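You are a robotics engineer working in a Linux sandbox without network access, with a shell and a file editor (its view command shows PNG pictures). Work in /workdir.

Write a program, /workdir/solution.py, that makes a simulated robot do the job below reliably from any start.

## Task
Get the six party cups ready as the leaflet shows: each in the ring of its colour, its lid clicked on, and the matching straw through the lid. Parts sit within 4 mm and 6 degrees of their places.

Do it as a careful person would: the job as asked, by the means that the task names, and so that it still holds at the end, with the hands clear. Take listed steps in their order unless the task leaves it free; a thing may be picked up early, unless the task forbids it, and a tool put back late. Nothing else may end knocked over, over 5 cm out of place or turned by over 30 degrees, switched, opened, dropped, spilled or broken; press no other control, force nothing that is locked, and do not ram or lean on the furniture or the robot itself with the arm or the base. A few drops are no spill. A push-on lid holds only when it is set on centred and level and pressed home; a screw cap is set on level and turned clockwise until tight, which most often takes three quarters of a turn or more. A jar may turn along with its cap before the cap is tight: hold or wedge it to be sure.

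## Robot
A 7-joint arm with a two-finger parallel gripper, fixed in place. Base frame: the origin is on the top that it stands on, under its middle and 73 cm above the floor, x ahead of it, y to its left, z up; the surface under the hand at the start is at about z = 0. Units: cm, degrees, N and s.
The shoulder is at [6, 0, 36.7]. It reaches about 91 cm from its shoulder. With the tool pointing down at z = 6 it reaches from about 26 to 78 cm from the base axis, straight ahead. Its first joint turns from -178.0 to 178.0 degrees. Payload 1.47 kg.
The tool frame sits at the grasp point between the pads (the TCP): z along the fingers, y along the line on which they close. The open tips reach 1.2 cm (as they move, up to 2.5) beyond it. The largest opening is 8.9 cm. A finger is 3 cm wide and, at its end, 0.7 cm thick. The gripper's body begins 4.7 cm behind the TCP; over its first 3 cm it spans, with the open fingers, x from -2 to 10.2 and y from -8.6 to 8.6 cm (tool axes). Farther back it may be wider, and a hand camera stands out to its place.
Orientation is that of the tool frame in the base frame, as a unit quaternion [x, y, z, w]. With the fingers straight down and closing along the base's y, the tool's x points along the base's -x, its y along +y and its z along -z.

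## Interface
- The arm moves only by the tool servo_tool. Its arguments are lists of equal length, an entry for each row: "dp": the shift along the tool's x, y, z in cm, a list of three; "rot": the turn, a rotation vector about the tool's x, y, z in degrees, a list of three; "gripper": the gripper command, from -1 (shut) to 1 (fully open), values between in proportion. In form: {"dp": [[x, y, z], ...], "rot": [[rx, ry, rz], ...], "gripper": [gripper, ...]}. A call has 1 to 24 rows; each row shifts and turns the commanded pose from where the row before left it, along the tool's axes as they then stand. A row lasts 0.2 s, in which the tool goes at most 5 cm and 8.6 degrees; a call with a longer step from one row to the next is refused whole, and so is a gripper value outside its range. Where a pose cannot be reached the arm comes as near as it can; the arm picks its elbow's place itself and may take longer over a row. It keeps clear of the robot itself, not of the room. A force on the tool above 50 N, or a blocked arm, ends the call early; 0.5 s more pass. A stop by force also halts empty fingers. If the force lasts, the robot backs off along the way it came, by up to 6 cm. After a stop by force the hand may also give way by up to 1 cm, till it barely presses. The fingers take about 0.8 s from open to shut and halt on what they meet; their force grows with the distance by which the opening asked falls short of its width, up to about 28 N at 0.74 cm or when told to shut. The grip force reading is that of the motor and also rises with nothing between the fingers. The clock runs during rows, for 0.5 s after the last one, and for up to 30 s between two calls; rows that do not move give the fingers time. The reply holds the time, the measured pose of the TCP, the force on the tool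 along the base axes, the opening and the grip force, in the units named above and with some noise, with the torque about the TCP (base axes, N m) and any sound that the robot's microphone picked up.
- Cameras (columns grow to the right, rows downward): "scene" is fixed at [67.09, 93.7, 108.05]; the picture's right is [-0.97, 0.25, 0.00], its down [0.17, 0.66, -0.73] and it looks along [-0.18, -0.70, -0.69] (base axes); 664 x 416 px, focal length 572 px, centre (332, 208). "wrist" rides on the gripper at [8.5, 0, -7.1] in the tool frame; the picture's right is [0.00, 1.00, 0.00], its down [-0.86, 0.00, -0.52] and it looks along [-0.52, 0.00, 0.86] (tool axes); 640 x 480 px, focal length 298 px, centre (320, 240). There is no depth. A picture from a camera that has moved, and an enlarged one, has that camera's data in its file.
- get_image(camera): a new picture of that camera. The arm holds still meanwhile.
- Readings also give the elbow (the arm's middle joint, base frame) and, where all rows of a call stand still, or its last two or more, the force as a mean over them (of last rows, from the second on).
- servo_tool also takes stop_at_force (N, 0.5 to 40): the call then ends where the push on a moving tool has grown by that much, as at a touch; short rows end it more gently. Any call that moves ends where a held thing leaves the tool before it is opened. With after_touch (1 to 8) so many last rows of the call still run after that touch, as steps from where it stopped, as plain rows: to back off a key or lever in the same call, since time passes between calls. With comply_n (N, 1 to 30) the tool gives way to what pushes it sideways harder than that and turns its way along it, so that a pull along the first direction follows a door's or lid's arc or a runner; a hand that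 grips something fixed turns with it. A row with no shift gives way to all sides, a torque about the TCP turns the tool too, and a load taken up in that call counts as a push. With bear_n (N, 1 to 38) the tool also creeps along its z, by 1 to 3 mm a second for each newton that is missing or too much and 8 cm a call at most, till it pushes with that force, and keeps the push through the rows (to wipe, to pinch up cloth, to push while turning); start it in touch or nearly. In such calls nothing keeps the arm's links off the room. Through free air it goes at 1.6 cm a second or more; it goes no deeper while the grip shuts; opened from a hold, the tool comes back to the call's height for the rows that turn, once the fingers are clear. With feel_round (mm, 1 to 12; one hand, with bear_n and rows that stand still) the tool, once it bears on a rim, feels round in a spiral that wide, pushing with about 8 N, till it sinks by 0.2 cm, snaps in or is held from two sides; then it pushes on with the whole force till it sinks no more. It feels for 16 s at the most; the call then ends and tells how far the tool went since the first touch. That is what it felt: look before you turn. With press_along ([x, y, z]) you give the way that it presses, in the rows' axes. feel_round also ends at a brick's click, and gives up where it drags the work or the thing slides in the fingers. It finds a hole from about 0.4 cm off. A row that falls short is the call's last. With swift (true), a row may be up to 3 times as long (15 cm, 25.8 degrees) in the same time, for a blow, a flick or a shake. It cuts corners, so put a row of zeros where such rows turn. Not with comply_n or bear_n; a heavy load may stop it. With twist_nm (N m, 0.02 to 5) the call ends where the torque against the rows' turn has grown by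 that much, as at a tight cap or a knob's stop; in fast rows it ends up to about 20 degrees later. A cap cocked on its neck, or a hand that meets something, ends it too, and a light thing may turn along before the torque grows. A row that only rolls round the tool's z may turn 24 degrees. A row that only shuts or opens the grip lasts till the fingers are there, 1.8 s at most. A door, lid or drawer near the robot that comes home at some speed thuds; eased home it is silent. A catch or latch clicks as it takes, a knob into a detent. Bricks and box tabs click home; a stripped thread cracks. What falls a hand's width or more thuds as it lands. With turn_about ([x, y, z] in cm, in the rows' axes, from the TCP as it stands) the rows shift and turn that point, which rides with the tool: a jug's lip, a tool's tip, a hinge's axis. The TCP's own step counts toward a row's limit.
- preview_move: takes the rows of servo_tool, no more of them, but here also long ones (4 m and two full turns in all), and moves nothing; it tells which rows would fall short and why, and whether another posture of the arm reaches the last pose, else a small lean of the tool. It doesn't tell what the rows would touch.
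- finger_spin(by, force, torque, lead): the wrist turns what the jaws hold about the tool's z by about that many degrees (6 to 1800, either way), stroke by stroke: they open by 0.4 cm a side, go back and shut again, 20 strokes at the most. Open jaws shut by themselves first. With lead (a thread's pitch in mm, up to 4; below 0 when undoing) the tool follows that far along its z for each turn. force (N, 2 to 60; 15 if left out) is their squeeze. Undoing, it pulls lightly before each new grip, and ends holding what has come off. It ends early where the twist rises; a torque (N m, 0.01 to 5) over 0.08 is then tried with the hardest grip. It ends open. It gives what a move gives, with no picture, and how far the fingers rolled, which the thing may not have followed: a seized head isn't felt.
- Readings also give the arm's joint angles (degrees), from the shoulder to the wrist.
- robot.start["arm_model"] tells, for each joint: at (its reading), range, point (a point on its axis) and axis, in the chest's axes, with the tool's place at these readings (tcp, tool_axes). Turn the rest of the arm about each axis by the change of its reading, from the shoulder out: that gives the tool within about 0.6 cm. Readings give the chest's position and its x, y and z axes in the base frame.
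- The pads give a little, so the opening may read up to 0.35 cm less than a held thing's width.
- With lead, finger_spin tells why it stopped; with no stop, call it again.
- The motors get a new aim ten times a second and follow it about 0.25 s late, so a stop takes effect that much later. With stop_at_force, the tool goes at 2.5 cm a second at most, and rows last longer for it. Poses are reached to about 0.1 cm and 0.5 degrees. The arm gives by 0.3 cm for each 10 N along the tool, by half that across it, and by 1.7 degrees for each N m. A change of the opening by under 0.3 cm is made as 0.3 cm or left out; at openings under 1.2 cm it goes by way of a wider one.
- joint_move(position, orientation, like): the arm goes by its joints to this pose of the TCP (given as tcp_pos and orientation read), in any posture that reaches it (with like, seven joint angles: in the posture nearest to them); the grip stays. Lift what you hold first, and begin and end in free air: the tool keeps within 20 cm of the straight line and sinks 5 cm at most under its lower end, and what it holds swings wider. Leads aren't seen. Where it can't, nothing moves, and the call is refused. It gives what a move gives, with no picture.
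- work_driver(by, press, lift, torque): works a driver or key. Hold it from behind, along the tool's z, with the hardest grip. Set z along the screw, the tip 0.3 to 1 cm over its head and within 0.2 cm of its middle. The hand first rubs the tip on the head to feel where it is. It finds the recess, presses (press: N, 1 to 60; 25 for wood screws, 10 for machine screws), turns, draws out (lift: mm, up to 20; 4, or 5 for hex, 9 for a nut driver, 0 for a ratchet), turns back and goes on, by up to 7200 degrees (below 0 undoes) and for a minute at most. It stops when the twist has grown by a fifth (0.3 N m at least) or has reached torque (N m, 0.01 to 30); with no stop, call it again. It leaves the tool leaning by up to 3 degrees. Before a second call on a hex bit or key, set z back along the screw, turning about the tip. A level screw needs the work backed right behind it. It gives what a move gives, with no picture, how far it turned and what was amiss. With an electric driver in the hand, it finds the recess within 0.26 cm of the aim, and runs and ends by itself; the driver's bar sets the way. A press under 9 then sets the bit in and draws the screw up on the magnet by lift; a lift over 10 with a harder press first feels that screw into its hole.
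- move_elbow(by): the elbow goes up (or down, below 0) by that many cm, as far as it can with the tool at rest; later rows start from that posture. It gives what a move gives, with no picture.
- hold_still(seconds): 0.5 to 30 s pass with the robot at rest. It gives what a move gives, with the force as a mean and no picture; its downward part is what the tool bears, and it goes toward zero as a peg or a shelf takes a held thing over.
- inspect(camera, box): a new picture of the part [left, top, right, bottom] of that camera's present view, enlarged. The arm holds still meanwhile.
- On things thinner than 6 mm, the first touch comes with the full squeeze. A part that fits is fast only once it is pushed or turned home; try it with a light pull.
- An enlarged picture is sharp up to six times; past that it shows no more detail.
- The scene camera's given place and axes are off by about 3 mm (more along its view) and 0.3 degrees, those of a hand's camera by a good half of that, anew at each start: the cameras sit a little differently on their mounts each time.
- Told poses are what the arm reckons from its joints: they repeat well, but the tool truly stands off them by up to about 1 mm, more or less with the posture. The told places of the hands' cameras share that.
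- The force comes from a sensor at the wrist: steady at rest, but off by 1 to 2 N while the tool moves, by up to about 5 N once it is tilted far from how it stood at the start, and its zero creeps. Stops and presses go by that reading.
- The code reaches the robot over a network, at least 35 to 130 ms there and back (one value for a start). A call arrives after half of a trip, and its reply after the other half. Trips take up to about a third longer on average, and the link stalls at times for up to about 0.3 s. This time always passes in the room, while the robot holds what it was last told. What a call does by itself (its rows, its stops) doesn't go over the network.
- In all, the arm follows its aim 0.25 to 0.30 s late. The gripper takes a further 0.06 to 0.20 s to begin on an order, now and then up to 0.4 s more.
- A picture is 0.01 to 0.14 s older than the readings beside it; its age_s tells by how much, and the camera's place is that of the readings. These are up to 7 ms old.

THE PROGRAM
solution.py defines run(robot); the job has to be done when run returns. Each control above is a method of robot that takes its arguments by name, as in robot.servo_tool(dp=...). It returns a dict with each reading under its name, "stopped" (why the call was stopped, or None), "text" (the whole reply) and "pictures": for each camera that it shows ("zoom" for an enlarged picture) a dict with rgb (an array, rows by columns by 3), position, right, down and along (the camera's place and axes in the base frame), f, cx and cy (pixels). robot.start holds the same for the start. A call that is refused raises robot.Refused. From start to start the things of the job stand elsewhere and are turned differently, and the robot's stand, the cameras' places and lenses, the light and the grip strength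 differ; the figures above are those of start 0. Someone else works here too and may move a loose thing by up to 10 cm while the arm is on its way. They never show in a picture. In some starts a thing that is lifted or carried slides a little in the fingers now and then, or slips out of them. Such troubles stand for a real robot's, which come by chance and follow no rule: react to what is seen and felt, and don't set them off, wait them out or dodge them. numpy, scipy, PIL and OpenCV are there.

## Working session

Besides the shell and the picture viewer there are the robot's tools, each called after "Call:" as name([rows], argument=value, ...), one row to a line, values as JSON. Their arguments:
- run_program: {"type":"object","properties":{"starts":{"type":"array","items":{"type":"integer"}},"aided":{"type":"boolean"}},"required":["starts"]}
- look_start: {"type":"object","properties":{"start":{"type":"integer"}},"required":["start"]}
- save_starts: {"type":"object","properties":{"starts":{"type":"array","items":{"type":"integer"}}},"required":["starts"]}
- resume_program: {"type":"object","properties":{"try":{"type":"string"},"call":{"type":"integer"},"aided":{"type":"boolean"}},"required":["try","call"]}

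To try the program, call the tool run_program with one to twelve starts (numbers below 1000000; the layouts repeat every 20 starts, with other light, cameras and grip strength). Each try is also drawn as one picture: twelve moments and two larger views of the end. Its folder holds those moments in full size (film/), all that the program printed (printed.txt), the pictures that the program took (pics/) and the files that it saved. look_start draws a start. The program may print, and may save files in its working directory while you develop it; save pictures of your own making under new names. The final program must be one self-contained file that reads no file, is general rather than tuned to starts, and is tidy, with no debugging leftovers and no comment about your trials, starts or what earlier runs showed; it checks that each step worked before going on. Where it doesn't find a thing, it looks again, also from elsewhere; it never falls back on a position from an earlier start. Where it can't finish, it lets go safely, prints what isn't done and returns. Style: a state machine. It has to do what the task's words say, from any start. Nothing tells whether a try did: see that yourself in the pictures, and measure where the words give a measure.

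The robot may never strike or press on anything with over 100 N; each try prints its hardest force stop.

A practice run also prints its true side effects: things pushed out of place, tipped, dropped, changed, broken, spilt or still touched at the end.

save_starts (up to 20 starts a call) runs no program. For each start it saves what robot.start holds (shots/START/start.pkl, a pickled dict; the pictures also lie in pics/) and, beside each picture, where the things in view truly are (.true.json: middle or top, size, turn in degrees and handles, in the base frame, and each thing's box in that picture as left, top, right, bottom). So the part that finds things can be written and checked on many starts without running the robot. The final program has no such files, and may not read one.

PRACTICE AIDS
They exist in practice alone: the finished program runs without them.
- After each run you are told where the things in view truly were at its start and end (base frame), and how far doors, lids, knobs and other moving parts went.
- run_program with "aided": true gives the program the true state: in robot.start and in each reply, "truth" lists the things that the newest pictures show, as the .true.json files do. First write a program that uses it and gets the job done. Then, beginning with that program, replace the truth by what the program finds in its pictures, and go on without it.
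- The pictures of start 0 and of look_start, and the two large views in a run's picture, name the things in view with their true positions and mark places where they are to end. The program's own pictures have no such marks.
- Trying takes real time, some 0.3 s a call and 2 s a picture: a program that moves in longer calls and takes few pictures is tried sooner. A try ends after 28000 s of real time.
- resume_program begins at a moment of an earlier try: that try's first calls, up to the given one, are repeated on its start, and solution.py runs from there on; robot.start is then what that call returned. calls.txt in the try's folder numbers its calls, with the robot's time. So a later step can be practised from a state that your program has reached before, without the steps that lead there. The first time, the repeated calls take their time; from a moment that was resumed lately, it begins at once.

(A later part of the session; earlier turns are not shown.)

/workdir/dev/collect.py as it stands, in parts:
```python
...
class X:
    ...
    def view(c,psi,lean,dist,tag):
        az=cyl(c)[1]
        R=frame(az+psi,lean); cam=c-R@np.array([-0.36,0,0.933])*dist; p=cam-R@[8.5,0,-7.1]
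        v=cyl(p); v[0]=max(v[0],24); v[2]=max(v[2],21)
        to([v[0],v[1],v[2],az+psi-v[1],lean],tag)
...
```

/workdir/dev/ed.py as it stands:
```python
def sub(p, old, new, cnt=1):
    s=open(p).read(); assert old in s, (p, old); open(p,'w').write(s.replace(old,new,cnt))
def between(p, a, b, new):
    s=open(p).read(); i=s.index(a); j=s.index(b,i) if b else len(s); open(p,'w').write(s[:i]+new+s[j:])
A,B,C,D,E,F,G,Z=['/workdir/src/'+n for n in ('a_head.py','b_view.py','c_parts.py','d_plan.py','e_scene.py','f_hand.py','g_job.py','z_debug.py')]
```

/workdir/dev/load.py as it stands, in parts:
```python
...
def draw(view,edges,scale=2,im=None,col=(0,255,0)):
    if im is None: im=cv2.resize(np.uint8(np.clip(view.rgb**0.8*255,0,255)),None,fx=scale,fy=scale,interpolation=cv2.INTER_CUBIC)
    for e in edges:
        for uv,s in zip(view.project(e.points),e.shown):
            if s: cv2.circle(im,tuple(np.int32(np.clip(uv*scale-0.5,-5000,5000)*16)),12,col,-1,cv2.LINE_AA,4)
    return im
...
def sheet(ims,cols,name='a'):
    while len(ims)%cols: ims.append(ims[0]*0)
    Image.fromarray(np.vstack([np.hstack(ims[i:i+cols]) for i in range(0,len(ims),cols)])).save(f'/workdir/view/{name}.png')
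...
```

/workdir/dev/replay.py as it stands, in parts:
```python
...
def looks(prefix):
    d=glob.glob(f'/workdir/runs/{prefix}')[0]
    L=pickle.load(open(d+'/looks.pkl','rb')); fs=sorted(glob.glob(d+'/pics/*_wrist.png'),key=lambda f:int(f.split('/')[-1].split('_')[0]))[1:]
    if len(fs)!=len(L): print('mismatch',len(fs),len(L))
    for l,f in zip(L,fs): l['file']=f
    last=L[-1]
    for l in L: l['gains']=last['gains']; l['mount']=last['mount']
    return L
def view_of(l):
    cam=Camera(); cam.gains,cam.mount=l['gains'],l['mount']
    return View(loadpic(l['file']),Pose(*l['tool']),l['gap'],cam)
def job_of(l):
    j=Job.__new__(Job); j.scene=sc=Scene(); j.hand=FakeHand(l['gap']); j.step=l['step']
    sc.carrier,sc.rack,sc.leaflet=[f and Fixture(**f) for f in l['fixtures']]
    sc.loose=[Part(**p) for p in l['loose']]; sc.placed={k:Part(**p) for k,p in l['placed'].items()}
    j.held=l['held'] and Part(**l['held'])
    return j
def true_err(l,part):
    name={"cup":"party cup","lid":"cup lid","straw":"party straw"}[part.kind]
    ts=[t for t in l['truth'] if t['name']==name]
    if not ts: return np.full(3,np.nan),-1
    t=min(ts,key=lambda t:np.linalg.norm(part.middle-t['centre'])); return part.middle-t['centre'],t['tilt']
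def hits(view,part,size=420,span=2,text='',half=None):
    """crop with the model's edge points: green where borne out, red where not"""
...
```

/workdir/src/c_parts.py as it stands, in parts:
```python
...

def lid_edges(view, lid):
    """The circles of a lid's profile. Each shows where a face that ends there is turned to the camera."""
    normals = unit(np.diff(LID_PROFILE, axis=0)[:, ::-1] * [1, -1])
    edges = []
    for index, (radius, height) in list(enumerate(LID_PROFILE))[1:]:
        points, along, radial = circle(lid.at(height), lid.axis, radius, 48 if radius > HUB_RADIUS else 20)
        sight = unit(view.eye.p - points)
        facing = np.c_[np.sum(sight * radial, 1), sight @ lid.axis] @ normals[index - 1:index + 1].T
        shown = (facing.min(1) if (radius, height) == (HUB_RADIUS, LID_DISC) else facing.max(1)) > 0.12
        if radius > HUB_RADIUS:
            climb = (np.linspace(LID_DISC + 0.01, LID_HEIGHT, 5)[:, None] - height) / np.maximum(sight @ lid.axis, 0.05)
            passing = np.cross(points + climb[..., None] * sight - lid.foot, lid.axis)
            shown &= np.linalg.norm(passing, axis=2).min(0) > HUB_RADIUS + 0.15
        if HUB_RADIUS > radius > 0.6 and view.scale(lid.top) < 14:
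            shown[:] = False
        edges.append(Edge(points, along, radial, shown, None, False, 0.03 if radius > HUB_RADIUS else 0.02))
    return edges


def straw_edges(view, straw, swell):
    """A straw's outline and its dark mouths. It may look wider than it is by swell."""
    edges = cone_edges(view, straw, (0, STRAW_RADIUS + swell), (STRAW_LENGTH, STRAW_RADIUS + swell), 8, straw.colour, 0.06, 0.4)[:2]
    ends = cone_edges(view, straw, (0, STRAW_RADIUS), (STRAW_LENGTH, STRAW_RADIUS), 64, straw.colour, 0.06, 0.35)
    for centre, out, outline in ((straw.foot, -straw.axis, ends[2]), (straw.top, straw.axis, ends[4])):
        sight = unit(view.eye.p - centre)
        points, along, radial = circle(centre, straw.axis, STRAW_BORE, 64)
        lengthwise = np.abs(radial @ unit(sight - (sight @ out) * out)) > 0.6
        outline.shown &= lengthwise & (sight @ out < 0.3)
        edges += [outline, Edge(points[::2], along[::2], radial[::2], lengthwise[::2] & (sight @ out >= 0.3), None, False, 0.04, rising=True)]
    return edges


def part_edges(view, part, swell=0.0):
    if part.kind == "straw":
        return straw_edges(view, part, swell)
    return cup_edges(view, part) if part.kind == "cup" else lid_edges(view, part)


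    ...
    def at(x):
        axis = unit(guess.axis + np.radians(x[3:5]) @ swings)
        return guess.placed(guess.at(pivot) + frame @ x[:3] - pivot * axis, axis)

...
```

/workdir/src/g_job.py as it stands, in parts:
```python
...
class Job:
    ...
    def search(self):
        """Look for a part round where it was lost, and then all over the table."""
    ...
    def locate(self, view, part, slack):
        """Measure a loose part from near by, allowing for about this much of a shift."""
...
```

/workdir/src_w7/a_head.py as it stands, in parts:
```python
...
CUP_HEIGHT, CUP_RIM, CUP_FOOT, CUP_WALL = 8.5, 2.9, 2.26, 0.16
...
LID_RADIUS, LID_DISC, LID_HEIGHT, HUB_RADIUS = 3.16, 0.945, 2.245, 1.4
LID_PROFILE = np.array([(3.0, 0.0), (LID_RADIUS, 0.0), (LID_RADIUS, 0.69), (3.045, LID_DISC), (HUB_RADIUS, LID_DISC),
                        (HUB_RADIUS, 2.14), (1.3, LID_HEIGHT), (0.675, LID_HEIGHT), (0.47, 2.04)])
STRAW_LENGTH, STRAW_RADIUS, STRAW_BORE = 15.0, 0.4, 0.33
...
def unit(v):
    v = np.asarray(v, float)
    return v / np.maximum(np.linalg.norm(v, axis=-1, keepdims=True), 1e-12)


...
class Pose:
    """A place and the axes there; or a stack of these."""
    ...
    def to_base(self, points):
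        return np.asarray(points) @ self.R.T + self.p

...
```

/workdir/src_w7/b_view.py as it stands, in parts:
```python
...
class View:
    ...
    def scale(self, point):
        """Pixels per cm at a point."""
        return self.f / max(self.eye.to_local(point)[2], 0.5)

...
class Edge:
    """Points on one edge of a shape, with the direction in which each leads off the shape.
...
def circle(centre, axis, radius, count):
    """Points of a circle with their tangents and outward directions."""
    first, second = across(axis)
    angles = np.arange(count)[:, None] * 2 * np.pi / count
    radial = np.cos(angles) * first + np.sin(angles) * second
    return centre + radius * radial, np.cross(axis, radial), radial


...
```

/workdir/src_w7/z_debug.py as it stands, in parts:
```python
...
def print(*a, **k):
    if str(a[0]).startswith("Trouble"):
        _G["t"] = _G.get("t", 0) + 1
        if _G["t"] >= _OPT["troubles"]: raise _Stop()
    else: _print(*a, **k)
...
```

```bash
cd /workdir; for s in 237 200 205 212; do echo "== $s"; grep -E "DROP|found|trouble|put at|give_up" runs/033_start$s/trace.txt | cut -c1-110; done
```

```text
== 237
   DROP ('lid', 'yellow') carry from [33.98  0.64 14.97]
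!! trouble the move was stopped: injected
!! trouble the lid has left the fingers
   found lid [28.94 -2.47  1.97] tilt 175.2 s0.81 [-0.04 -0.07 -1.  ] err [-0.11 -0.25 -0.25] true tilt 180
   put at lid [55.54 24.65  4.77] tilt 58.0 s0.63 [ 0.7  -0.48  0.53]
   found lid [60.63 19.94  2.94] tilt 176.9 s0.88 [-0.05 -0.03 -1.  ] err [-0.03 -0.1   0.12] true tilt 180
   DROP ('lid', 'orange') carry from [38.97 -6.03 13.82]
!! trouble the move was stopped: injected
!! trouble the lid has left the fingers
   found lid [ 40.5  -10.93   2.61] tilt 162.6 s0.74 [ 0.25  0.16 -0.95] err [22.39  2.95 -0.16] true tilt 0
   put at lid [74.32 16.1   2.85] tilt 180.0 s0.83 [ 0.  0. -1.]
   found lid [74.46 15.95  2.54] tilt 174.2 s0.80 [ 0.09 -0.05 -0.99] err [13.96 -4.1  -0.27] true tilt 180
   put at lid [55.54 24.68  4.77] tilt 58.0 s0.69 [ 0.7  -0.48  0.53]
   found lid [53.22 26.66  0.61] tilt 2.2 s0.86 [0.04 0.01 1.  ] err [ 0.07 -0.13  0.03] true tilt 0
   DROP ('lid', 'red') carry from [ 39.8  -16.26  17.97]
!! trouble the move was stopped: injected
!! trouble the lid has left the fingers
   found lid [ 39.66 -17.33   0.62] tilt 1.7 s0.88 [0.01 0.03 1.  ] err [ -3.13 -15.1   -9.36] true tilt 0
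   DROP ('lid', 'purple') carry from [46.36 18.52 14.97]
!! trouble the move was stopped: injected
!! trouble the lid has left the fingers
   found lid [38.28 21.2  -0.1 ] tilt 1.7 s0.93 [-0.   -0.03  1.  ] err [-0.02 -0.14 -0.08] true tilt 0
!! trouble the lid is not where it was
   found lid [74.47 15.95  2.54] tilt 175.0 s0.75 [ 0.07 -0.05 -1.  ] err [29.55  6.7  -9.68] true tilt 0
   DROP ('lid', 'blue') carry from [47.88 -0.01 17.97]
!! trouble the move was stopped: injected
!! trouble the lid has left the fingers
   found lid [47.89 -0.33 10.94] tilt 1.6 s0.79 [0.02 0.02 1.  ] err [ 0.01 -0.    0.06] true tilt 3
!! trouble the lid is not where it was
   found lid [71.48 -2.15  5.21] tilt 6.2 s0.55 [-0.1   0.03  0.99] err [21.66 -4.61 -4.78] true tilt 0
!! trouble the lid is not where it was
   found lid [74.49 16.02  2.45] tilt 176.6 s0.71 [-0.04 -0.04 -1.  ] err [24.75 13.47 -9.77] true tilt 0
!! trouble the move was stopped: stopped in row 5: the held thing left the tool; the commanded pose is now the
!! trouble the lid has left the fingers
   found lid [75.1  18.44  2.62] tilt 175.4 s0.79 [ 0.07 -0.03 -1.  ] err [25.48 15.9  -9.6 ] true tilt 0
   put at lid [55.53 24.67  4.77] tilt 58.0 s0.75 [ 0.7  -0.48  0.53]
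   found lid [58.82 18.71  3.03] tilt 177.7 s0.88 [-0.04  0.01 -1.  ] err [13.78  9.52 -9.19] true tilt 0
   put at lid [55.53 24.67  4.77] tilt 58.0 s0.77 [ 0.7  -0.48  0.53]
   found lid [53.09 25.97  0.58] tilt 1.7 s0.86 [ 0.02 -0.02  1.  ] err [ 8.11 16.74 -9.4 ] true tilt 0
   DROP ('lid', 'green') line_up from [51.74 -3.12 14.76]
!! trouble the move was stopped: injected
!! trouble the lid has left the fingers
   found lid [51.13 -3.01 10.86] tilt 2.6 s0.76 [ 0.03 -0.03  1.  ] err [ 1.46 -5.55  0.88] true tilt 0
== 200
   DROP ('lid', 'yellow') carry from [25.26 -7.39 14.97]
!! trouble the move was stopped: injected
!! trouble the lid has left the fingers
   found lid [ 19.64 -20.98   3.02] tilt 178.4 s0.88 [-0.03 -0.01 -1.  ] err [0.01 0.01 0.2 ] true tilt 180
   put at lid [61.08  8.31  4.77] tilt 58.0 s0.72 [ 0.52 -0.67  0.53]
   found lid [59.75 10.22  0.58] tilt 1.0 s0.89 [0.02 0.   1.  ] err [-0.03 -0.08  0.  ] true tilt 0
!! trouble there is no clear route
   DROP ('lid', 'orange') carry from [ 30.36 -10.58  13.74]
!! trouble the move was stopped: injected
!! trouble the lid has left the fingers
   found lid [ 24.16 -18.16   2.92] tilt 177.8 s0.91 [-0.04 -0.01 -1.  ] err [-0.09  0.03  0.1 ] true tilt 180
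   put at lid [48.99 12.18  4.78] tilt 58.0 s0.80 [ 0.6  -0.6   0.53]
   found lid [47.29 14.01  0.59] tilt 0.3 s0.93 [ 0. -0.  1.] err [-0.01  0.    0.01] true tilt 0
   DROP ('lid', 'red') carry from [46.93 -1.8  14.97]
!! trouble the move was stopped: injected
!! trouble the lid has left the fingers
   found lid [47.62  6.3   1.94] tilt 175.9 s0.78 [ 0.07 -0.   -1.  ] err [ 0.2  -0.1  -0.28] true tilt 180
   put at lid [61.1   8.27  4.77] tilt 58.0 s0.57 [ 0.52 -0.67  0.53]
   found lid [63.94  1.49  2.99] tilt 177.0 s0.87 [ 0.03  0.04 -1.  ] 
   put at lid [61.1   8.27  4.77] tilt 58.0 s0.71 [ 0.52 -0.67  0.53]
   found lid [59.6  10.19  0.57] tilt 0.8 s0.93 [-0.    0.01  1.  ] err [-0.    0.   -0.01] true tilt 0
   DROP ('lid', 'purple') carry from [33.39 -1.49 17.96]
!! trouble the move was stopped: injected
!! trouble the lid has left the fingers
   found lid [34.53 -0.06  8.08] tilt 153.9 s0.78 [ 0.39  0.2  -0.9 ] err [-0.64  6.37 -4.03] true tilt 0
!! trouble there is no room to grasp the lid
   found lid [34.53 -0.08  8.14] tilt 151.2 s0.84 [ 0.46  0.13 -0.88] err [-0.55  6.26 -3.94] true tilt 0
   DROP ('lid', 'blue') carry from [37.14 -3.18 20.97]
!! trouble the move was stopped: injected
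!! trouble the lid has left the fingers
   found lid [37.38 -2.92 11.41] tilt 15.2 s0.82 [0.14 0.22 0.96] err [1.94 3.53 1.4 ] true tilt 0
!! trouble there is no room to grasp the lid
   found lid [34.32 -0.11  8.26] tilt 155.2 s0.81 [ 0.41  0.07 -0.91] err [ 1.88 -5.52 -3.86] true tilt 0
!! trouble there is no room to grasp the lid
   found lid [34.31 -0.09  8.21] tilt 154.9 s0.83 [ 0.42  0.07 -0.91] err [ 1.88 -5.51 -3.9 ] true tilt 0
== give_up ('lid', 'green') cpu 231
== 205
!! trouble the move was stopped: stopped in row 6: the held thing left the tool; the commanded pose is now the
!! trouble the red cup has left the fingers
   found red cup [70.71 -2.38  2.15] tilt 85.7 s0.91 [ 0.9  -0.43  0.08] err [ 0.04 -0.19 -0.13] true tilt 86
!! trouble the move was stopped: stopped in row 10: the held thing left the tool; the commanded pose is now th
!! trouble the red cup has left the fingers
   found red cup [78.27 -2.2   3.38] tilt 105.6 s0.46 [ 0.74 -0.62 -0.27] err [ 0.41 -0.43 -0.36] true tilt 86
   put at red cup [61.51  3.72  2.9 ] tilt 86.0 s0.66 [-0.5  -0.86  0.07]
   found red cup [62.25  3.31  2.62] tilt 83.6 s0.78 [-0.47 -0.87  0.11] err [ 0.04 -0.2  -0.11] true tilt 86
!! trouble the purple cup has moved
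   DROP ('lid', 'yellow') carry from [ 26.71 -25.02  14.97]
!! trouble the move was stopped: injected
!! trouble the lid has left the fingers
   found lid [ 20.04 -32.41   2.68] tilt 171.5 s0.83 [ 0.05 -0.14 -0.99] err [13.39 -8.17 -0.14] true tilt 0
!! trouble the lid is not where it was
   found lid [ 20.09 -32.5    2.72] tilt 176.9 s0.88 [ 0.04 -0.03 -1.  ] err [13.44 -8.14 -0.1 ] true tilt 0
   DROP ('lid', 'orange') carry from [ 33.46 -17.39  17.97]
!! trouble the move was stopped: injected
!! trouble the lid has left the fingers
   found lid [ 32.24 -19.04  11.58] tilt 0.7 s0.84 [ 0.01 -0.01  1.  ] err [-0.35 -0.45  1.61] true tilt 0
   DROP ('lid', 'red') carry from [ 35.57 -16.28  17.97]
!! trouble the move was stopped: injected
!! trouble the lid has left the fingers
   found lid [ 42.63 -20.12   0.07] tilt 1.2 s0.91 [-0.02  0.01  1.  ] err [ 0.01 -0.11  0.09] true tilt 0
   DROP ('lid', 'purple') carry from [ 23.65 -14.39  14.23]
!! trouble the move was stopped: injected
!! trouble the lid has left the fingers
   found lid [ 17.38 -22.73   3.08] tilt 168.8 s0.82 [ 0.19  0.03 -0.98] err [0.2  0.   0.28] true tilt 180
!! trouble the lid is not where it was
   found lid [ 17.45 -22.84   2.66] tilt 175.7 s0.82 [ 0.07  0.   -1.  ] err [ 0.13 -0.14 -0.16] true tilt 180
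!! trouble the move was stopped: stopped in row 6: the held thing left the tool; the commanded pose is now the
!! trouble the lid has left the fingers
   found lid [  6.96 -43.81   0.62] tilt 1.5 s0.92 [-0.    0.03  1.  ] err [-10.45 -21.08   0.04] true tilt 18
   put at lid [60.81  6.82  4.77] tilt 58.0 s0.77 [ 0.5  -0.68  0.53]
   found lid [62.68 -0.41  2.54] tilt 172.9 s0.86 [ 0.07 -0.1  -0.99] err [ 0.16 -0.22 -0.27] true tilt 180
!! trouble the lid is not where it was
   found lid [62.74 -0.44  2.7 ] tilt 176.2 s0.83 [ 0.04 -0.05 -1.  ] err [ 0.18 -0.2  -0.12] true tilt 180
   put at lid [  8.5  -31.56   6.28] tilt 58.0 s0.76 [ 0.77 -0.34  0.53]
   found lid [ 15.7  -31.72   2.53] tilt 176.0 s0.81 [-0.05 -0.05 -1.  ] err [-16.75 -12.97  -9.69] true tilt 
   put at lid [  8.5  -31.56   4.78] tilt 58.0 s0.81 [ 0.77 -0.34  0.53]
   found lid [  6.13 -30.56   0.61] tilt 0.7 s0.91 [ 0.01 -0.    1.  ] err [-26.26 -11.76  -9.37] true tilt 0
   DROP ('lid', 'blue') carry from [ 31.12 -11.52  17.97]
!! trouble the move was stopped: injected
!! trouble the lid has left the fingers
   found lid [ 32.57 -12.87   8.17] tilt 177.3 s0.89 [ 0.05  0.01 -1.  ] err [ 0.23  5.94 -4.05] true tilt 0
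!! trouble there is no room to grasp the lid
   found lid [ 32.62 -12.9    8.11] tilt 178.9 s0.83 [ 0.    0.02 -1.  ] err [ 0.22  5.92 -4.11] true tilt 0
!! trouble there is no room to grasp the lid
   found lid [ 32.56 -12.83   8.07] tilt 178.4 s0.82 [ 0.02 -0.01 -1.  ] err [ 0.19  5.96 -4.15] true tilt 0
   put at lid [60.81  6.82  4.77] tilt 58.0 s0.62 [ 0.5  -0.68  0.53]
   found lid [59.53  9.07  0.64] tilt 0.5 s0.90 [-0.   -0.01  1.  ] err [ 0.02 -0.14  0.07] true tilt 0
!! trouble there is no room to grasp the lid
   found lid [ 32.61 -12.89   8.12] tilt 178.2 s0.83 [ 0.01  0.03 -1.  ] err [ 0.23  5.95 -4.1 ] true tilt 0
== give_up ('lid', 'green') cpu 350
== 212
   DROP ('lid', 'yellow') carry from [ 33.13 -13.7   14.97]
!! trouble the move was stopped: injected
!! trouble the lid has left the fingers
   found lid [ 32.86 -13.93   0.61] tilt 1.9 s0.86 [0.02 0.03 1.  ] err [ 8.87 -6.8   0.03] true tilt 0
   DROP ('lid', 'orange') carry from [43.55 -3.22 17.97]
!! trouble the move was stopped: injected
!! trouble the lid has left the fingers
   found lid [43.33 -3.86 11.4 ] tilt 15.9 s0.82 [0.23 0.15 0.96] err [-0.01  0.01 -0.12] true tilt 18
   DROP ('lid', 'red') line_up from [51.33  3.88 15.  ]
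!! trouble the move was stopped: injected
!! trouble the lid has left the fingers
   found lid [47.33  4.33  8.1 ] tilt 176.4 s0.81 [-0.06  0.01 -1.  ] err [ 0.16  5.84 -4.12] true tilt 0
!! trouble there is no room to grasp the lid
   found lid [47.22  4.37  8.14] tilt 177.6 s0.89 [ 0.04  0.01 -1.  ] err [ 0.17  5.87 -4.08] true tilt 0
   DROP ('lid', 'purple') carry from [30.05 -8.95 13.23]
!! trouble the move was stopped: injected
!! trouble the lid has left the fingers
   found lid [30.   -8.98  0.62] tilt 1.1 s0.91 [-0.02  0.01  1.  ] err [-0.02  0.03  0.05] true tilt 0
   DROP ('lid', 'blue') carry from [38.25 -4.15 17.97]
!! trouble the move was stopped: injected
!! trouble the lid has left the fingers
   found lid [38.27 -4.48 11.63] tilt 12.0 s0.79 [-0.15  0.15  0.98] err [ 2.91 -3.61  1.63] true tilt 0
!! trouble there is no room to grasp the lid
   found lid [47.23  4.37  8.15] tilt 177.7 s0.88 [ 0.04  0.   -1.  ] err [ 0.17  5.87 -4.07] true tilt 0
!! trouble there is no room to grasp the lid
   found lid [47.25  4.38  8.14] tilt 178.1 s0.90 [ 0.03 -0.   -1.  ] err [ 0.19  5.87 -4.08] true tilt 0
== give_up ('lid', 'green') cpu 196
```

```bash
cd /workdir; python3 - <<'E'
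import glob,re,numpy as np
for f in sorted(glob.glob('runs/0*/trace.txt')):
    L=open(f).read().split('\n'); st=None; p0=None; t0=None; seen=False; prev=None; gone=0
    for i,l in enumerate(L):
        if l.startswith('=='): st=l[3:40]
        m=re.search(r't(\d+) p\[([^\]]*)\].* g([\d.]+)/([\d.]+)',l)
        if l.startswith('== take'): p0=None; seen=False
        if m:
            p=np.array(m.group(2).split(),float); t=int(m.group(1))
            if st and st.startswith('take') and ' n1 ' in l: p0,t0,gone=p,t,0
            elif prev is not None: gone+=np.linalg.norm(p-prev)
            prev=p
            if 'left the tool' in l and p0 is not None and not seen:
                seen=True; print(f[5:18], st.split('cpu')[0], 'shift',(p-p0).round(1),'path %.0f'%gone,'dt',t-t0)
E
```

```text
024_start204/ carry ('cup', 'yellow')  shift [-1.7  0.1  7.6] path 8 dt 3
025_start218/ take ('lid', 'yellow')  shift [-0.1 -0.1  6.7] path 7 dt 1
025_start218/ carry ('lid', 'blue')  shift [ 1.1  8.7 17.3] path 21 dt 5
025_start219/ carry ('cup', 'orange')  shift [-0.2 -0.5 12. ] path 12 dt 4
029_start220/ take ('lid', 'yellow')  shift [ 3.4 -1.9  6.5] path 8 dt 2
029_start220/ carry ('lid', 'purple')  shift [24.8 13.2 17.3] path 39 dt 7
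029_start227/ carry ('lid', 'blue')  shift [ 9.7  0.1 14.3] path 19 dt 4
033_start205/ take ('cup', 'red')  shift [ 1.2 -1.1  7.2] path 7 dt 2
033_start205/ put_down ('cup', 'red')  shift [-7.9  1.1 11.2] path 16 dt 10
033_start205/ take ('lid', 'purple')  shift [-2.9  0.5  7. ] path 8 dt 2
033_start237/ put_down ('lid', 'green')  shift [-0.5  0.4 12.4] path 12 dt 6
```

```bash
cd /workdir; for s in 237 205; do echo == $s; grep -B4 "not where it was" runs/033_start$s/trace.txt | grep -E "picture|==|found" | cut -c1-120; done; grep -B8 -A6 "no clear route" runs/033_start200/trace.txt | cut -c1-150; cat dev/load.py
```

```text
== 237
== approach ('lid', 'blue') cpu 145
   #569 picture
== approach ('lid', 'green') cpu 180
   #681 picture
   #701 picture
== 205
== take ('lid', 'yellow') cpu 96
   #341 picture
== take ('lid', 'purple') cpu 165
   #577 picture
== take ('lid', 'blue') cpu 212
   #723 picture
   #221 picture
   #223 servo n14 t364 p[66.16  8.16 29.47] F[ 0.4 -0.5  0.3] g7.84/0.1 q[-4 29 16 84 -8 68  5] 
   #224 picture
   #226 servo n15 t367 p[61.08 12.01 29.53] F[ 0.5 -0.3  0.4] g7.84/0.0 q[-16  22  34  97 -13  64 -77] 
   #227 picture
   found lid [59.75 10.22  0.58] tilt 1.0 s0.89 [0.02 0.   1.  ] err [-0.03 -0.08  0.  ] true tilt 0
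== choose ('lid', 'yellow') cpu 60
== approach ('lid', 'yellow') cpu 60
!! trouble there is no clear route
== recover ('lid', 'yellow') cpu 62
   #228 servo n4 t375 p[61.04 12.01 32.5 ] F[ 0.5 -0.4  0.2] g4.23/0.0 q[-16  21  34  94 -12  68 -78] 
== choose ('lid', 'yellow') cpu 62
== approach ('lid', 'yellow') cpu 62
   #230 servo n15 t381 p[ 41.29 -18.98  32.48] F[ 0.4 -0.6  0.3] g4.23/0.1 q[-37  -7  12 124  -6  71 -52] 
   #232 servo n15 t385 p[ 26.66 -23.97  11.64] F[ 0.5 -0.6  0.5] g4.23/0.1 q[-49   6   5 149 -18  38 -22] 
from common import *
import glob,time
for f in sorted(glob.glob('/workdir/src/[a-h]_*.py')): exec(compile(open(f).read(),f,'exec'))
np.set_printoptions(precision=2,suppress=True,linewidth=220)
def draw(view,edges,scale=2,im=None,col=(0,255,0)):
    if im is None: im=cv2.resize(np.uint8(np.clip(view.rgb**0.8*255,0,255)),None,fx=scale,fy=scale,interpolation=cv2.INTER_CUBIC)
    for e in edges:
        for uv,s in zip(view.project(e.points),e.shown):
            if s: cv2.circle(im,tuple(np.int32(np.clip(uv*scale-0.5,-5000,5000)*16)),12,col,-1,cv2.LINE_AA,4)
    return im
def views_of(D):
    cam=Camera(); cam.gains,cam.mount=pickle.load(open('/workdir/dev/cal.pkl','rb'))[D['name']]
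    return [View(p,Pose(p['tcp'],Rotation.from_quat(p['quat']).as_matrix()),8.88,cam) for p in D['pics']]
def crop(view,part,size=320,half=None,edges=None,text=''):
    c=view.project(part.middle); half=half or view.scale(part.middle)*max(part.length*0.55,4.2); k=size/2/half
    M=np.float32([[k,0,size/2-k*(c[0]-.5)-.5],[0,k,size/2-k*(c[1]-.5)-.5]])
    im=cv2.warpAffine(np.uint8(np.clip(view.rgb,0,1)**0.75*255),M,(size,size),flags=cv2.INTER_CUBIC)
    for e in (part_edges(view,part) if edges is None else edges):
        for uv,s in zip(view.project(e.points),e.shown):
            if s: cv2.circle(im,tuple(np.int32(np.clip((uv-c)*k+size/2-0.5,-5000,5000)*16)),11,(0,255,255),-1,cv2.LINE_AA,4)
    cv2.putText(im,text,(3,12),0,0.4,(255,255,0),1)
    return im
def sheet(ims,cols,name='a'):
    while len(ims)%cols: ims.append(ims[0]*0)
    Image.fromarray(np.vstack([np.hstack(ims[i:i+cols]) for i in range(0,len(ims),cols)])).save(f'/workdir/view/{name}.png')
def colour_at(V,c):
    return max(COLOURS,key=lambda k:sum(float(sample(v.shade(k),v.project(np.array([c])))[0]) for v in V))
```

```bash
cd /workdir/dev; cat > t50.py <<'E'
from replay import *
ims=[]
for run,ns in (('033_start237',(569,681,701)),('033_start205',(341,577,723))):
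    L=looks(run)
    for n in ns:
        l=min(L,key=lambda l:abs(l['n']-n)); v=view_of(l); j=job_of(l)
        part=min([p for p in j.scene.loose if p.kind=='lid'],key=lambda p:np.linalg.norm(p.middle-v.tool.to_base([0,0,6])))
        print(run,n,l['state'],part.foot,part.tilt,part.score,true_err(l,part))
        im=draw(v,part_edges(v,part),1); cv2.putText(im,'%d %s'%(n,l['state']),(5,18),0,0.6,(255,255,0),2); ims.append(im)
sheet(ims,3)
E
python3 t50.py
```

```text
033_start237 569 approach [74.46 15.95  2.54] 174.24720550983173 0.8033433393998579 (array([29.56,  6.7 , -9.67]), 0)
033_start237 681 approach [74.47 15.95  2.54] 175.0385949536622 0.7545474582248264 (array([24.85, 13.4 , -9.68]), 0)
033_start237 701 approach [71.48 -2.15  5.21] 6.197864974479862 0.5520384180264211 (array([21.66, -4.61, -4.78]), 0)
033_start205 341 take [ 19.91 -32.45   2.7 ] 176.37431513918585 0.6327116224500868 (array([13.25, -8.11, -0.12]), 0)
033_start205 577 take [ 17.58 -23.06   3.1 ] 172.09558887606028 0.568235679909035 (array([ 0.33, -0.34,  0.29]), 180)
033_start205 723 take [62.6  -0.27  2.53] 173.28392656275122 0.5516315775180082 (array([ 0.12, -0.03, -0.29]), 180)
```

View /workdir/view/a.png

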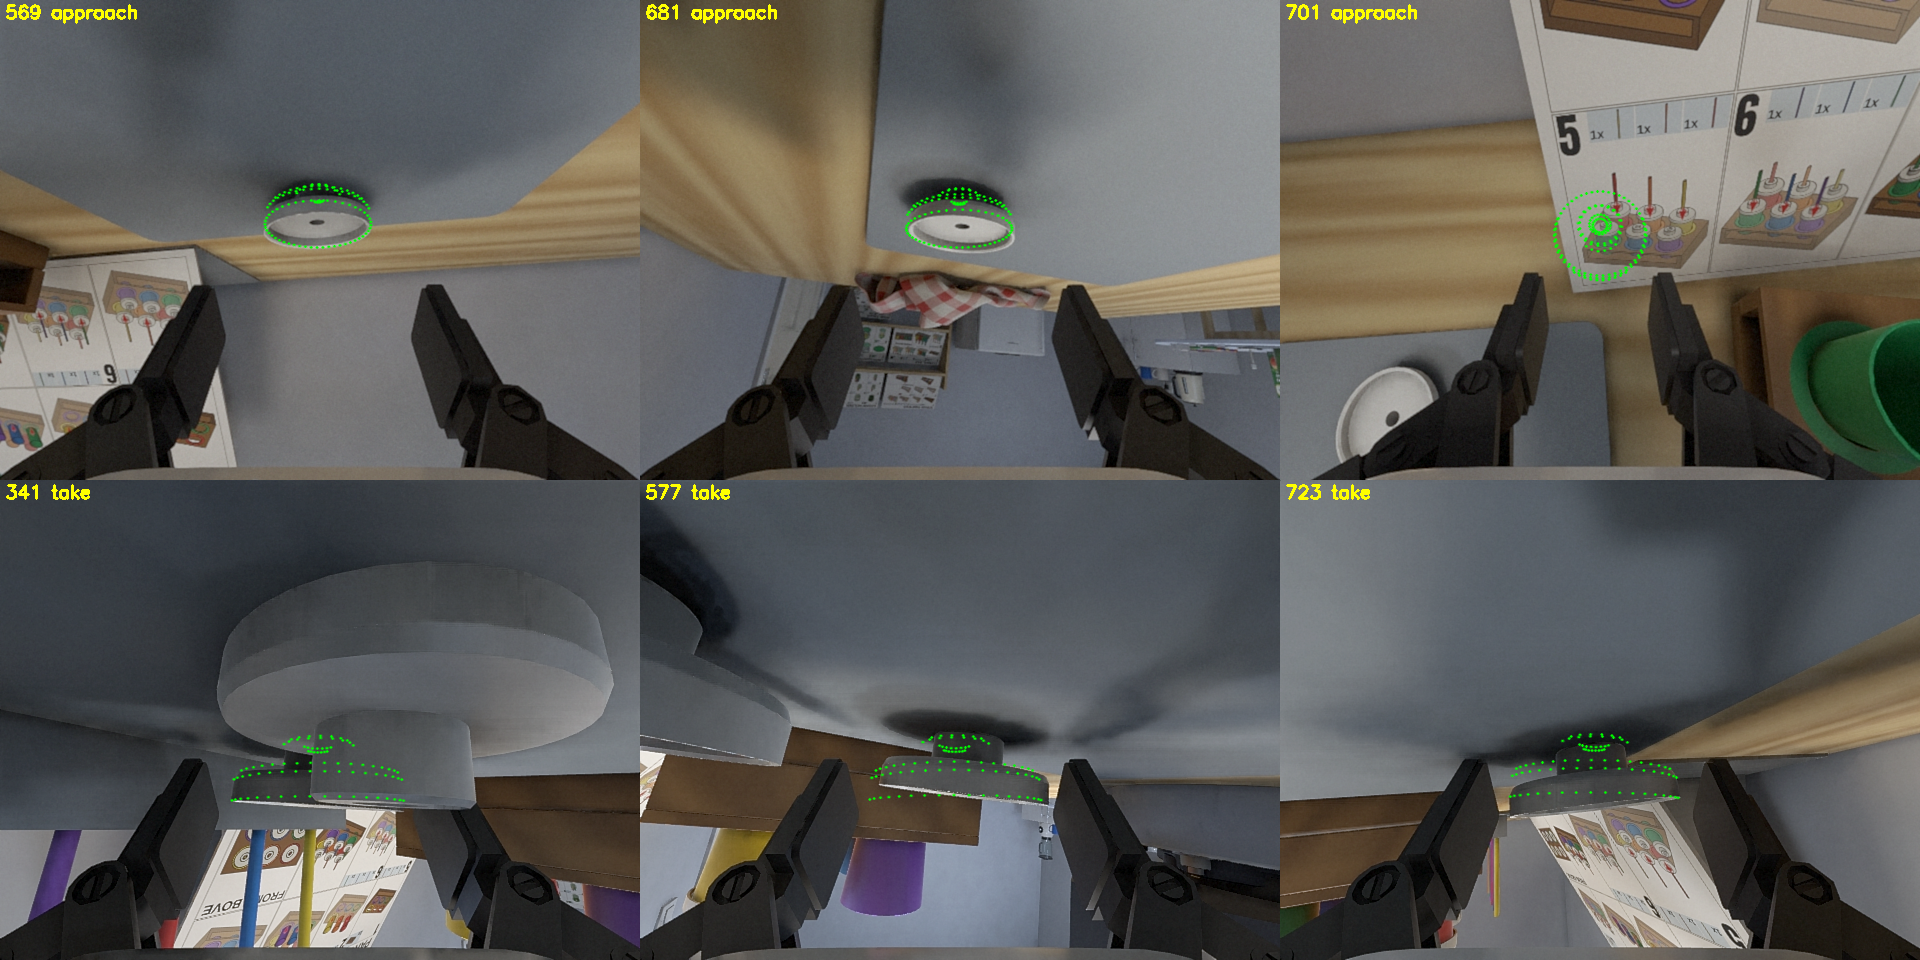

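```bash
cd /workdir/dev; cat > t51.py <<'E'
from replay import *
import re,sys
out=[]
for run in ('033_start237','033_start205','033_start200','033_start212'):
    L=looks(run)
    for l in L:
        if l['state'] not in('approach','take') or not l['step'] or l['step'][0]!='lid': continue
        j=job_of(l); tool=Pose(*l['tool'])
        lids=[p for p in j.scene.loose if p.kind=='lid']
        part=min(lids,key=lambda p:np.linalg.norm(p.middle-tool.to_base([0,0,9 if l['state']=='approach' else 2])))
        if part.tilt>90: out.append(('loc',run,l))
    trip=[l for l in L if l['state']=='search']
pickle.dump(out,open('/tmp/flip.pkl','wb')); print(len(out))
ims=[]
for _,run,l in out:
    v=view_of(l); j=job_of(l); tool=v.tool
    part=min([p for p in j.scene.loose if p.kind=='lid'],key=lambda p:np.linalg.norm(p.middle-tool.to_base([0,0,9 if l['state']=='approach' else 2])))
    t0=part.tilt
    try: ok=j.locate(v,part,1.0 if l['state']=='approach' else 0.4)
    except Trouble: ok='FAIL'
    print(run,l['n'],l['state'],'%.0f->%.0f'%(t0,part.tilt),part.foot,'s%.2f'%part.score,ok)
    ims.append(hits(v,part,300,text='%d %.0f %.2f %s'%(l['n'],part.tilt,part.score,ok)))
sheet(ims,6)
E
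python3 t51.py
```

```text
36
033_start237 216 approach 175->172 [28.8  -2.34  1.92] s0.58 True
033_start237 219 take 172->173 [28.83 -2.25  1.93] s0.63 True
033_start237 343 approach 163->164 [ 40.36 -10.99   2.65] s0.87 True
033_start237 346 take 164->164 [ 40.48 -10.92   2.61] s0.83 True
033_start237 412 approach 177->178 [60.49 19.99  2.74] s0.71 True
033_start237 415 take 178->178 [60.46 20.17  2.79] s0.69 True
033_start237 569 approach 174->174 [74.46 15.95  2.54] s0.80 FAIL
033_start237 681 approach 175->175 [74.47 15.95  2.54] s0.75 FAIL
033_start237 750 approach 177->173 [74.51 16.19  2.39] s0.56 True
033_start237 753 take 173->172 [74.54 16.17  2.39] s0.56 True
033_start237 781 approach 175->178 [75.03 18.7   2.7 ] s0.67 True
033_start237 784 take 178->178 [75.02 18.79  2.75] s0.75 True
033_start237 816 approach 178->180 [58.75 18.82  2.98] s0.77 True
033_start237 819 take 180->180 [58.73 18.79  2.95] s0.77 True
033_start205 338 approach 172->176 [ 19.91 -32.45   2.7 ] s0.63 True
033_start205 341 take 176->176 [ 19.91 -32.45   2.7 ] s0.63 FAIL
033_start205 574 approach 169->172 [ 17.58 -23.06   3.1 ] s0.57 True
033_start205 577 take 172->172 [ 17.58 -23.06   3.1 ] s0.57 FAIL
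033_start205 686 approach 176->178 [ 17.53 -22.65   2.66] s0.74 True
033_start205 689 take 178->179 [ 17.49 -22.63   2.72] s0.77 True
033_start205 720 approach 173->173 [62.6  -0.27  2.53] s0.55 True
033_start205 723 take 173->173 [62.6  -0.27  2.53] s0.55 FAIL
033_start205 768 approach 177->178 [ 20.22 -32.51   2.67] s0.83 True
033_start205 771 take 178->178 [ 20.27 -32.51   2.71] s0.76 True
033_start205 799 approach 176->178 [ 15.82 -31.54   2.64] s0.73 True
033_start205 802 take 178->179 [ 15.89 -31.51   2.73] s0.81 True
033_start205 939 approach 176->178 [62.65 -0.62  2.71] s0.79 True
033_start205 942 take 178->179 [62.58 -0.63  2.74] s0.62 True
033_start200 202 approach 178->180 [ 19.68 -21.01   2.85] s0.78 True
033_start200 205 take 180->180 [ 19.64 -21.     2.84] s0.72 True
033_start200 302 approach 178->180 [ 24.18 -18.17   2.84] s0.79 True
033_start200 305 take 180->180 [ 24.22 -18.14   2.82] s0.80 True
033_start200 393 approach 176->172 [47.55  6.18  1.87] s0.63 True
033_start200 396 take 172->174 [47.55  6.06  1.89] s0.57 True
033_start200 424 approach 177->179 [64.04  1.67  2.92] s0.84 True
033_start200 427 take 179->179 [64.05  1.7   2.89] s0.71 True
```

View /workdir/view/a.png

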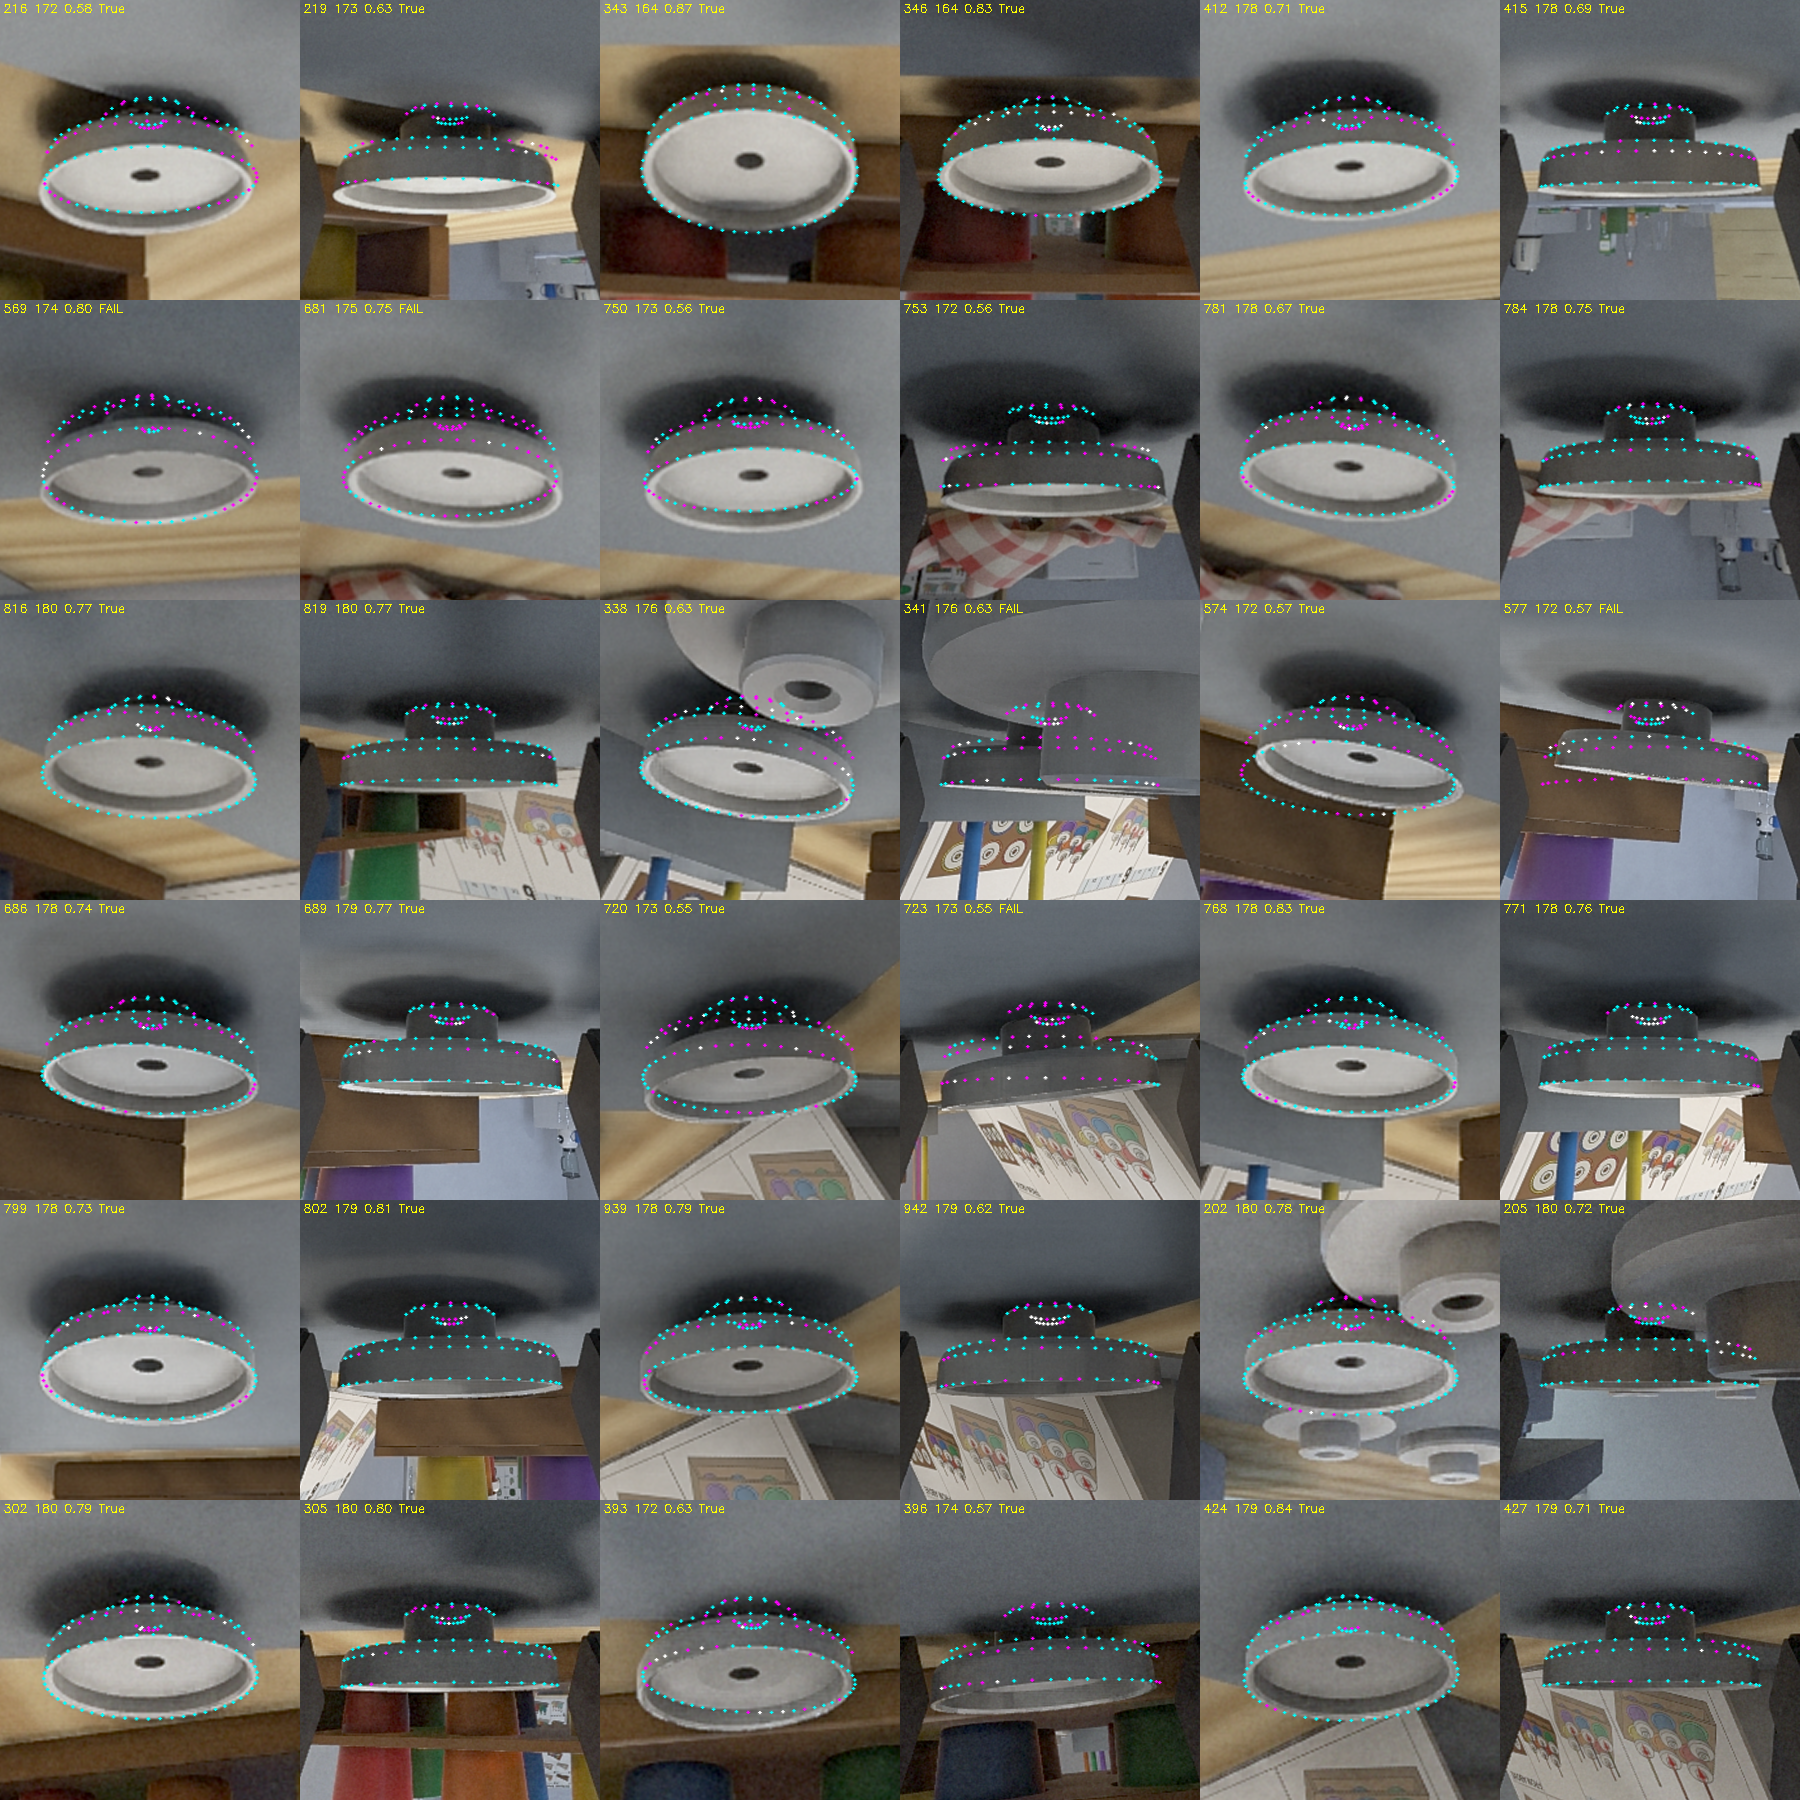

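```bash
cd /workdir/dev; cat > /tmp/e2.py <<'E'
from ed import *
between(C,'def lid_edges(','def straw_edges(','''def lid_edges(view, lid):
    """The circles of a lid's profile, each where a face that ends there is turned to the camera, and those of its hollow."""
    def passing(points, heights):
        """How far from the lid's axis the lines of sight to points pass these heights."""
        sight = view.eye.p - points
        rise = sight @ lid.axis
        way = (np.array(heights)[:, None] - (points - lid.foot) @ lid.axis) / np.where(np.abs(rise) < 1e-6, 1e-6, rise)
        return np.where(way > 0, np.linalg.norm(np.cross(points + way[..., None] * sight - lid.foot, lid.axis), axis=2), np.inf)

    normals = unit(np.diff(LID_PROFILE, axis=0)[:, ::-1] * [1, -1])
    edges = []
    for index, (radius, height) in list(enumerate(LID_PROFILE))[1:]:
        points, along, radial = circle(lid.at(height), lid.axis, radius, 48 if radius > HUB_RADIUS else 20)
        sight = unit(view.eye.p - points)
        facing = np.c_[np.sum(sight * radial, 1), sight @ lid.axis] @ normals[index - 1:index + 1].T
        shown = (facing.min(1) if (radius, height) == (HUB_RADIUS, LID_DISC) else facing.max(1)) > 0.12
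        if radius > HUB_RADIUS:
            shown &= passing(points, np.linspace(LID_DISC + 0.01, LID_HEIGHT, 5)).min(0) > HUB_RADIUS + 0.15
        else:
            shown &= (passing(points, (0, LID_DISC - 0.01)).min(0) > LID_RADIUS + 0.1) & ((radius > 1) | (sight @ lid.axis > 0.12))
        if HUB_RADIUS > radius > 0.6 and view.scale(lid.top) < 14:
            shown[:] = False
        edges.append(Edge(points, along, radial, shown, None, False, 0.03 if radius > HUB_RADIUS else 0.02))
    for radius, height in LID_HOLLOW:
        points, along, radial = circle(lid.at(height), lid.axis, radius, 36)
        edges.append(Edge(points, along, radial, passing(points, (0,))[0] < CUP_RIM - 0.1, None, False, 0.04, rising=radius < 1))
    return edges


''')
sub(A,'''STRAW_LENGTH, STRAW_RADIUS''','''LID_HOLLOW = ((2.92, 0.75), (0.47, 0.75))
STRAW_LENGTH, STRAW_RADIUS''')
E
PYTHONPATH=. python3 /tmp/e2.py; sed -i 's/^    t0=part.tilt/    t0=part.tilt/' t51.py; python3 t51.py | awk '{print $2,$3,$4,$(NF-1),$NF}' | column -c 200
```

```text
bash: column: command not found
```

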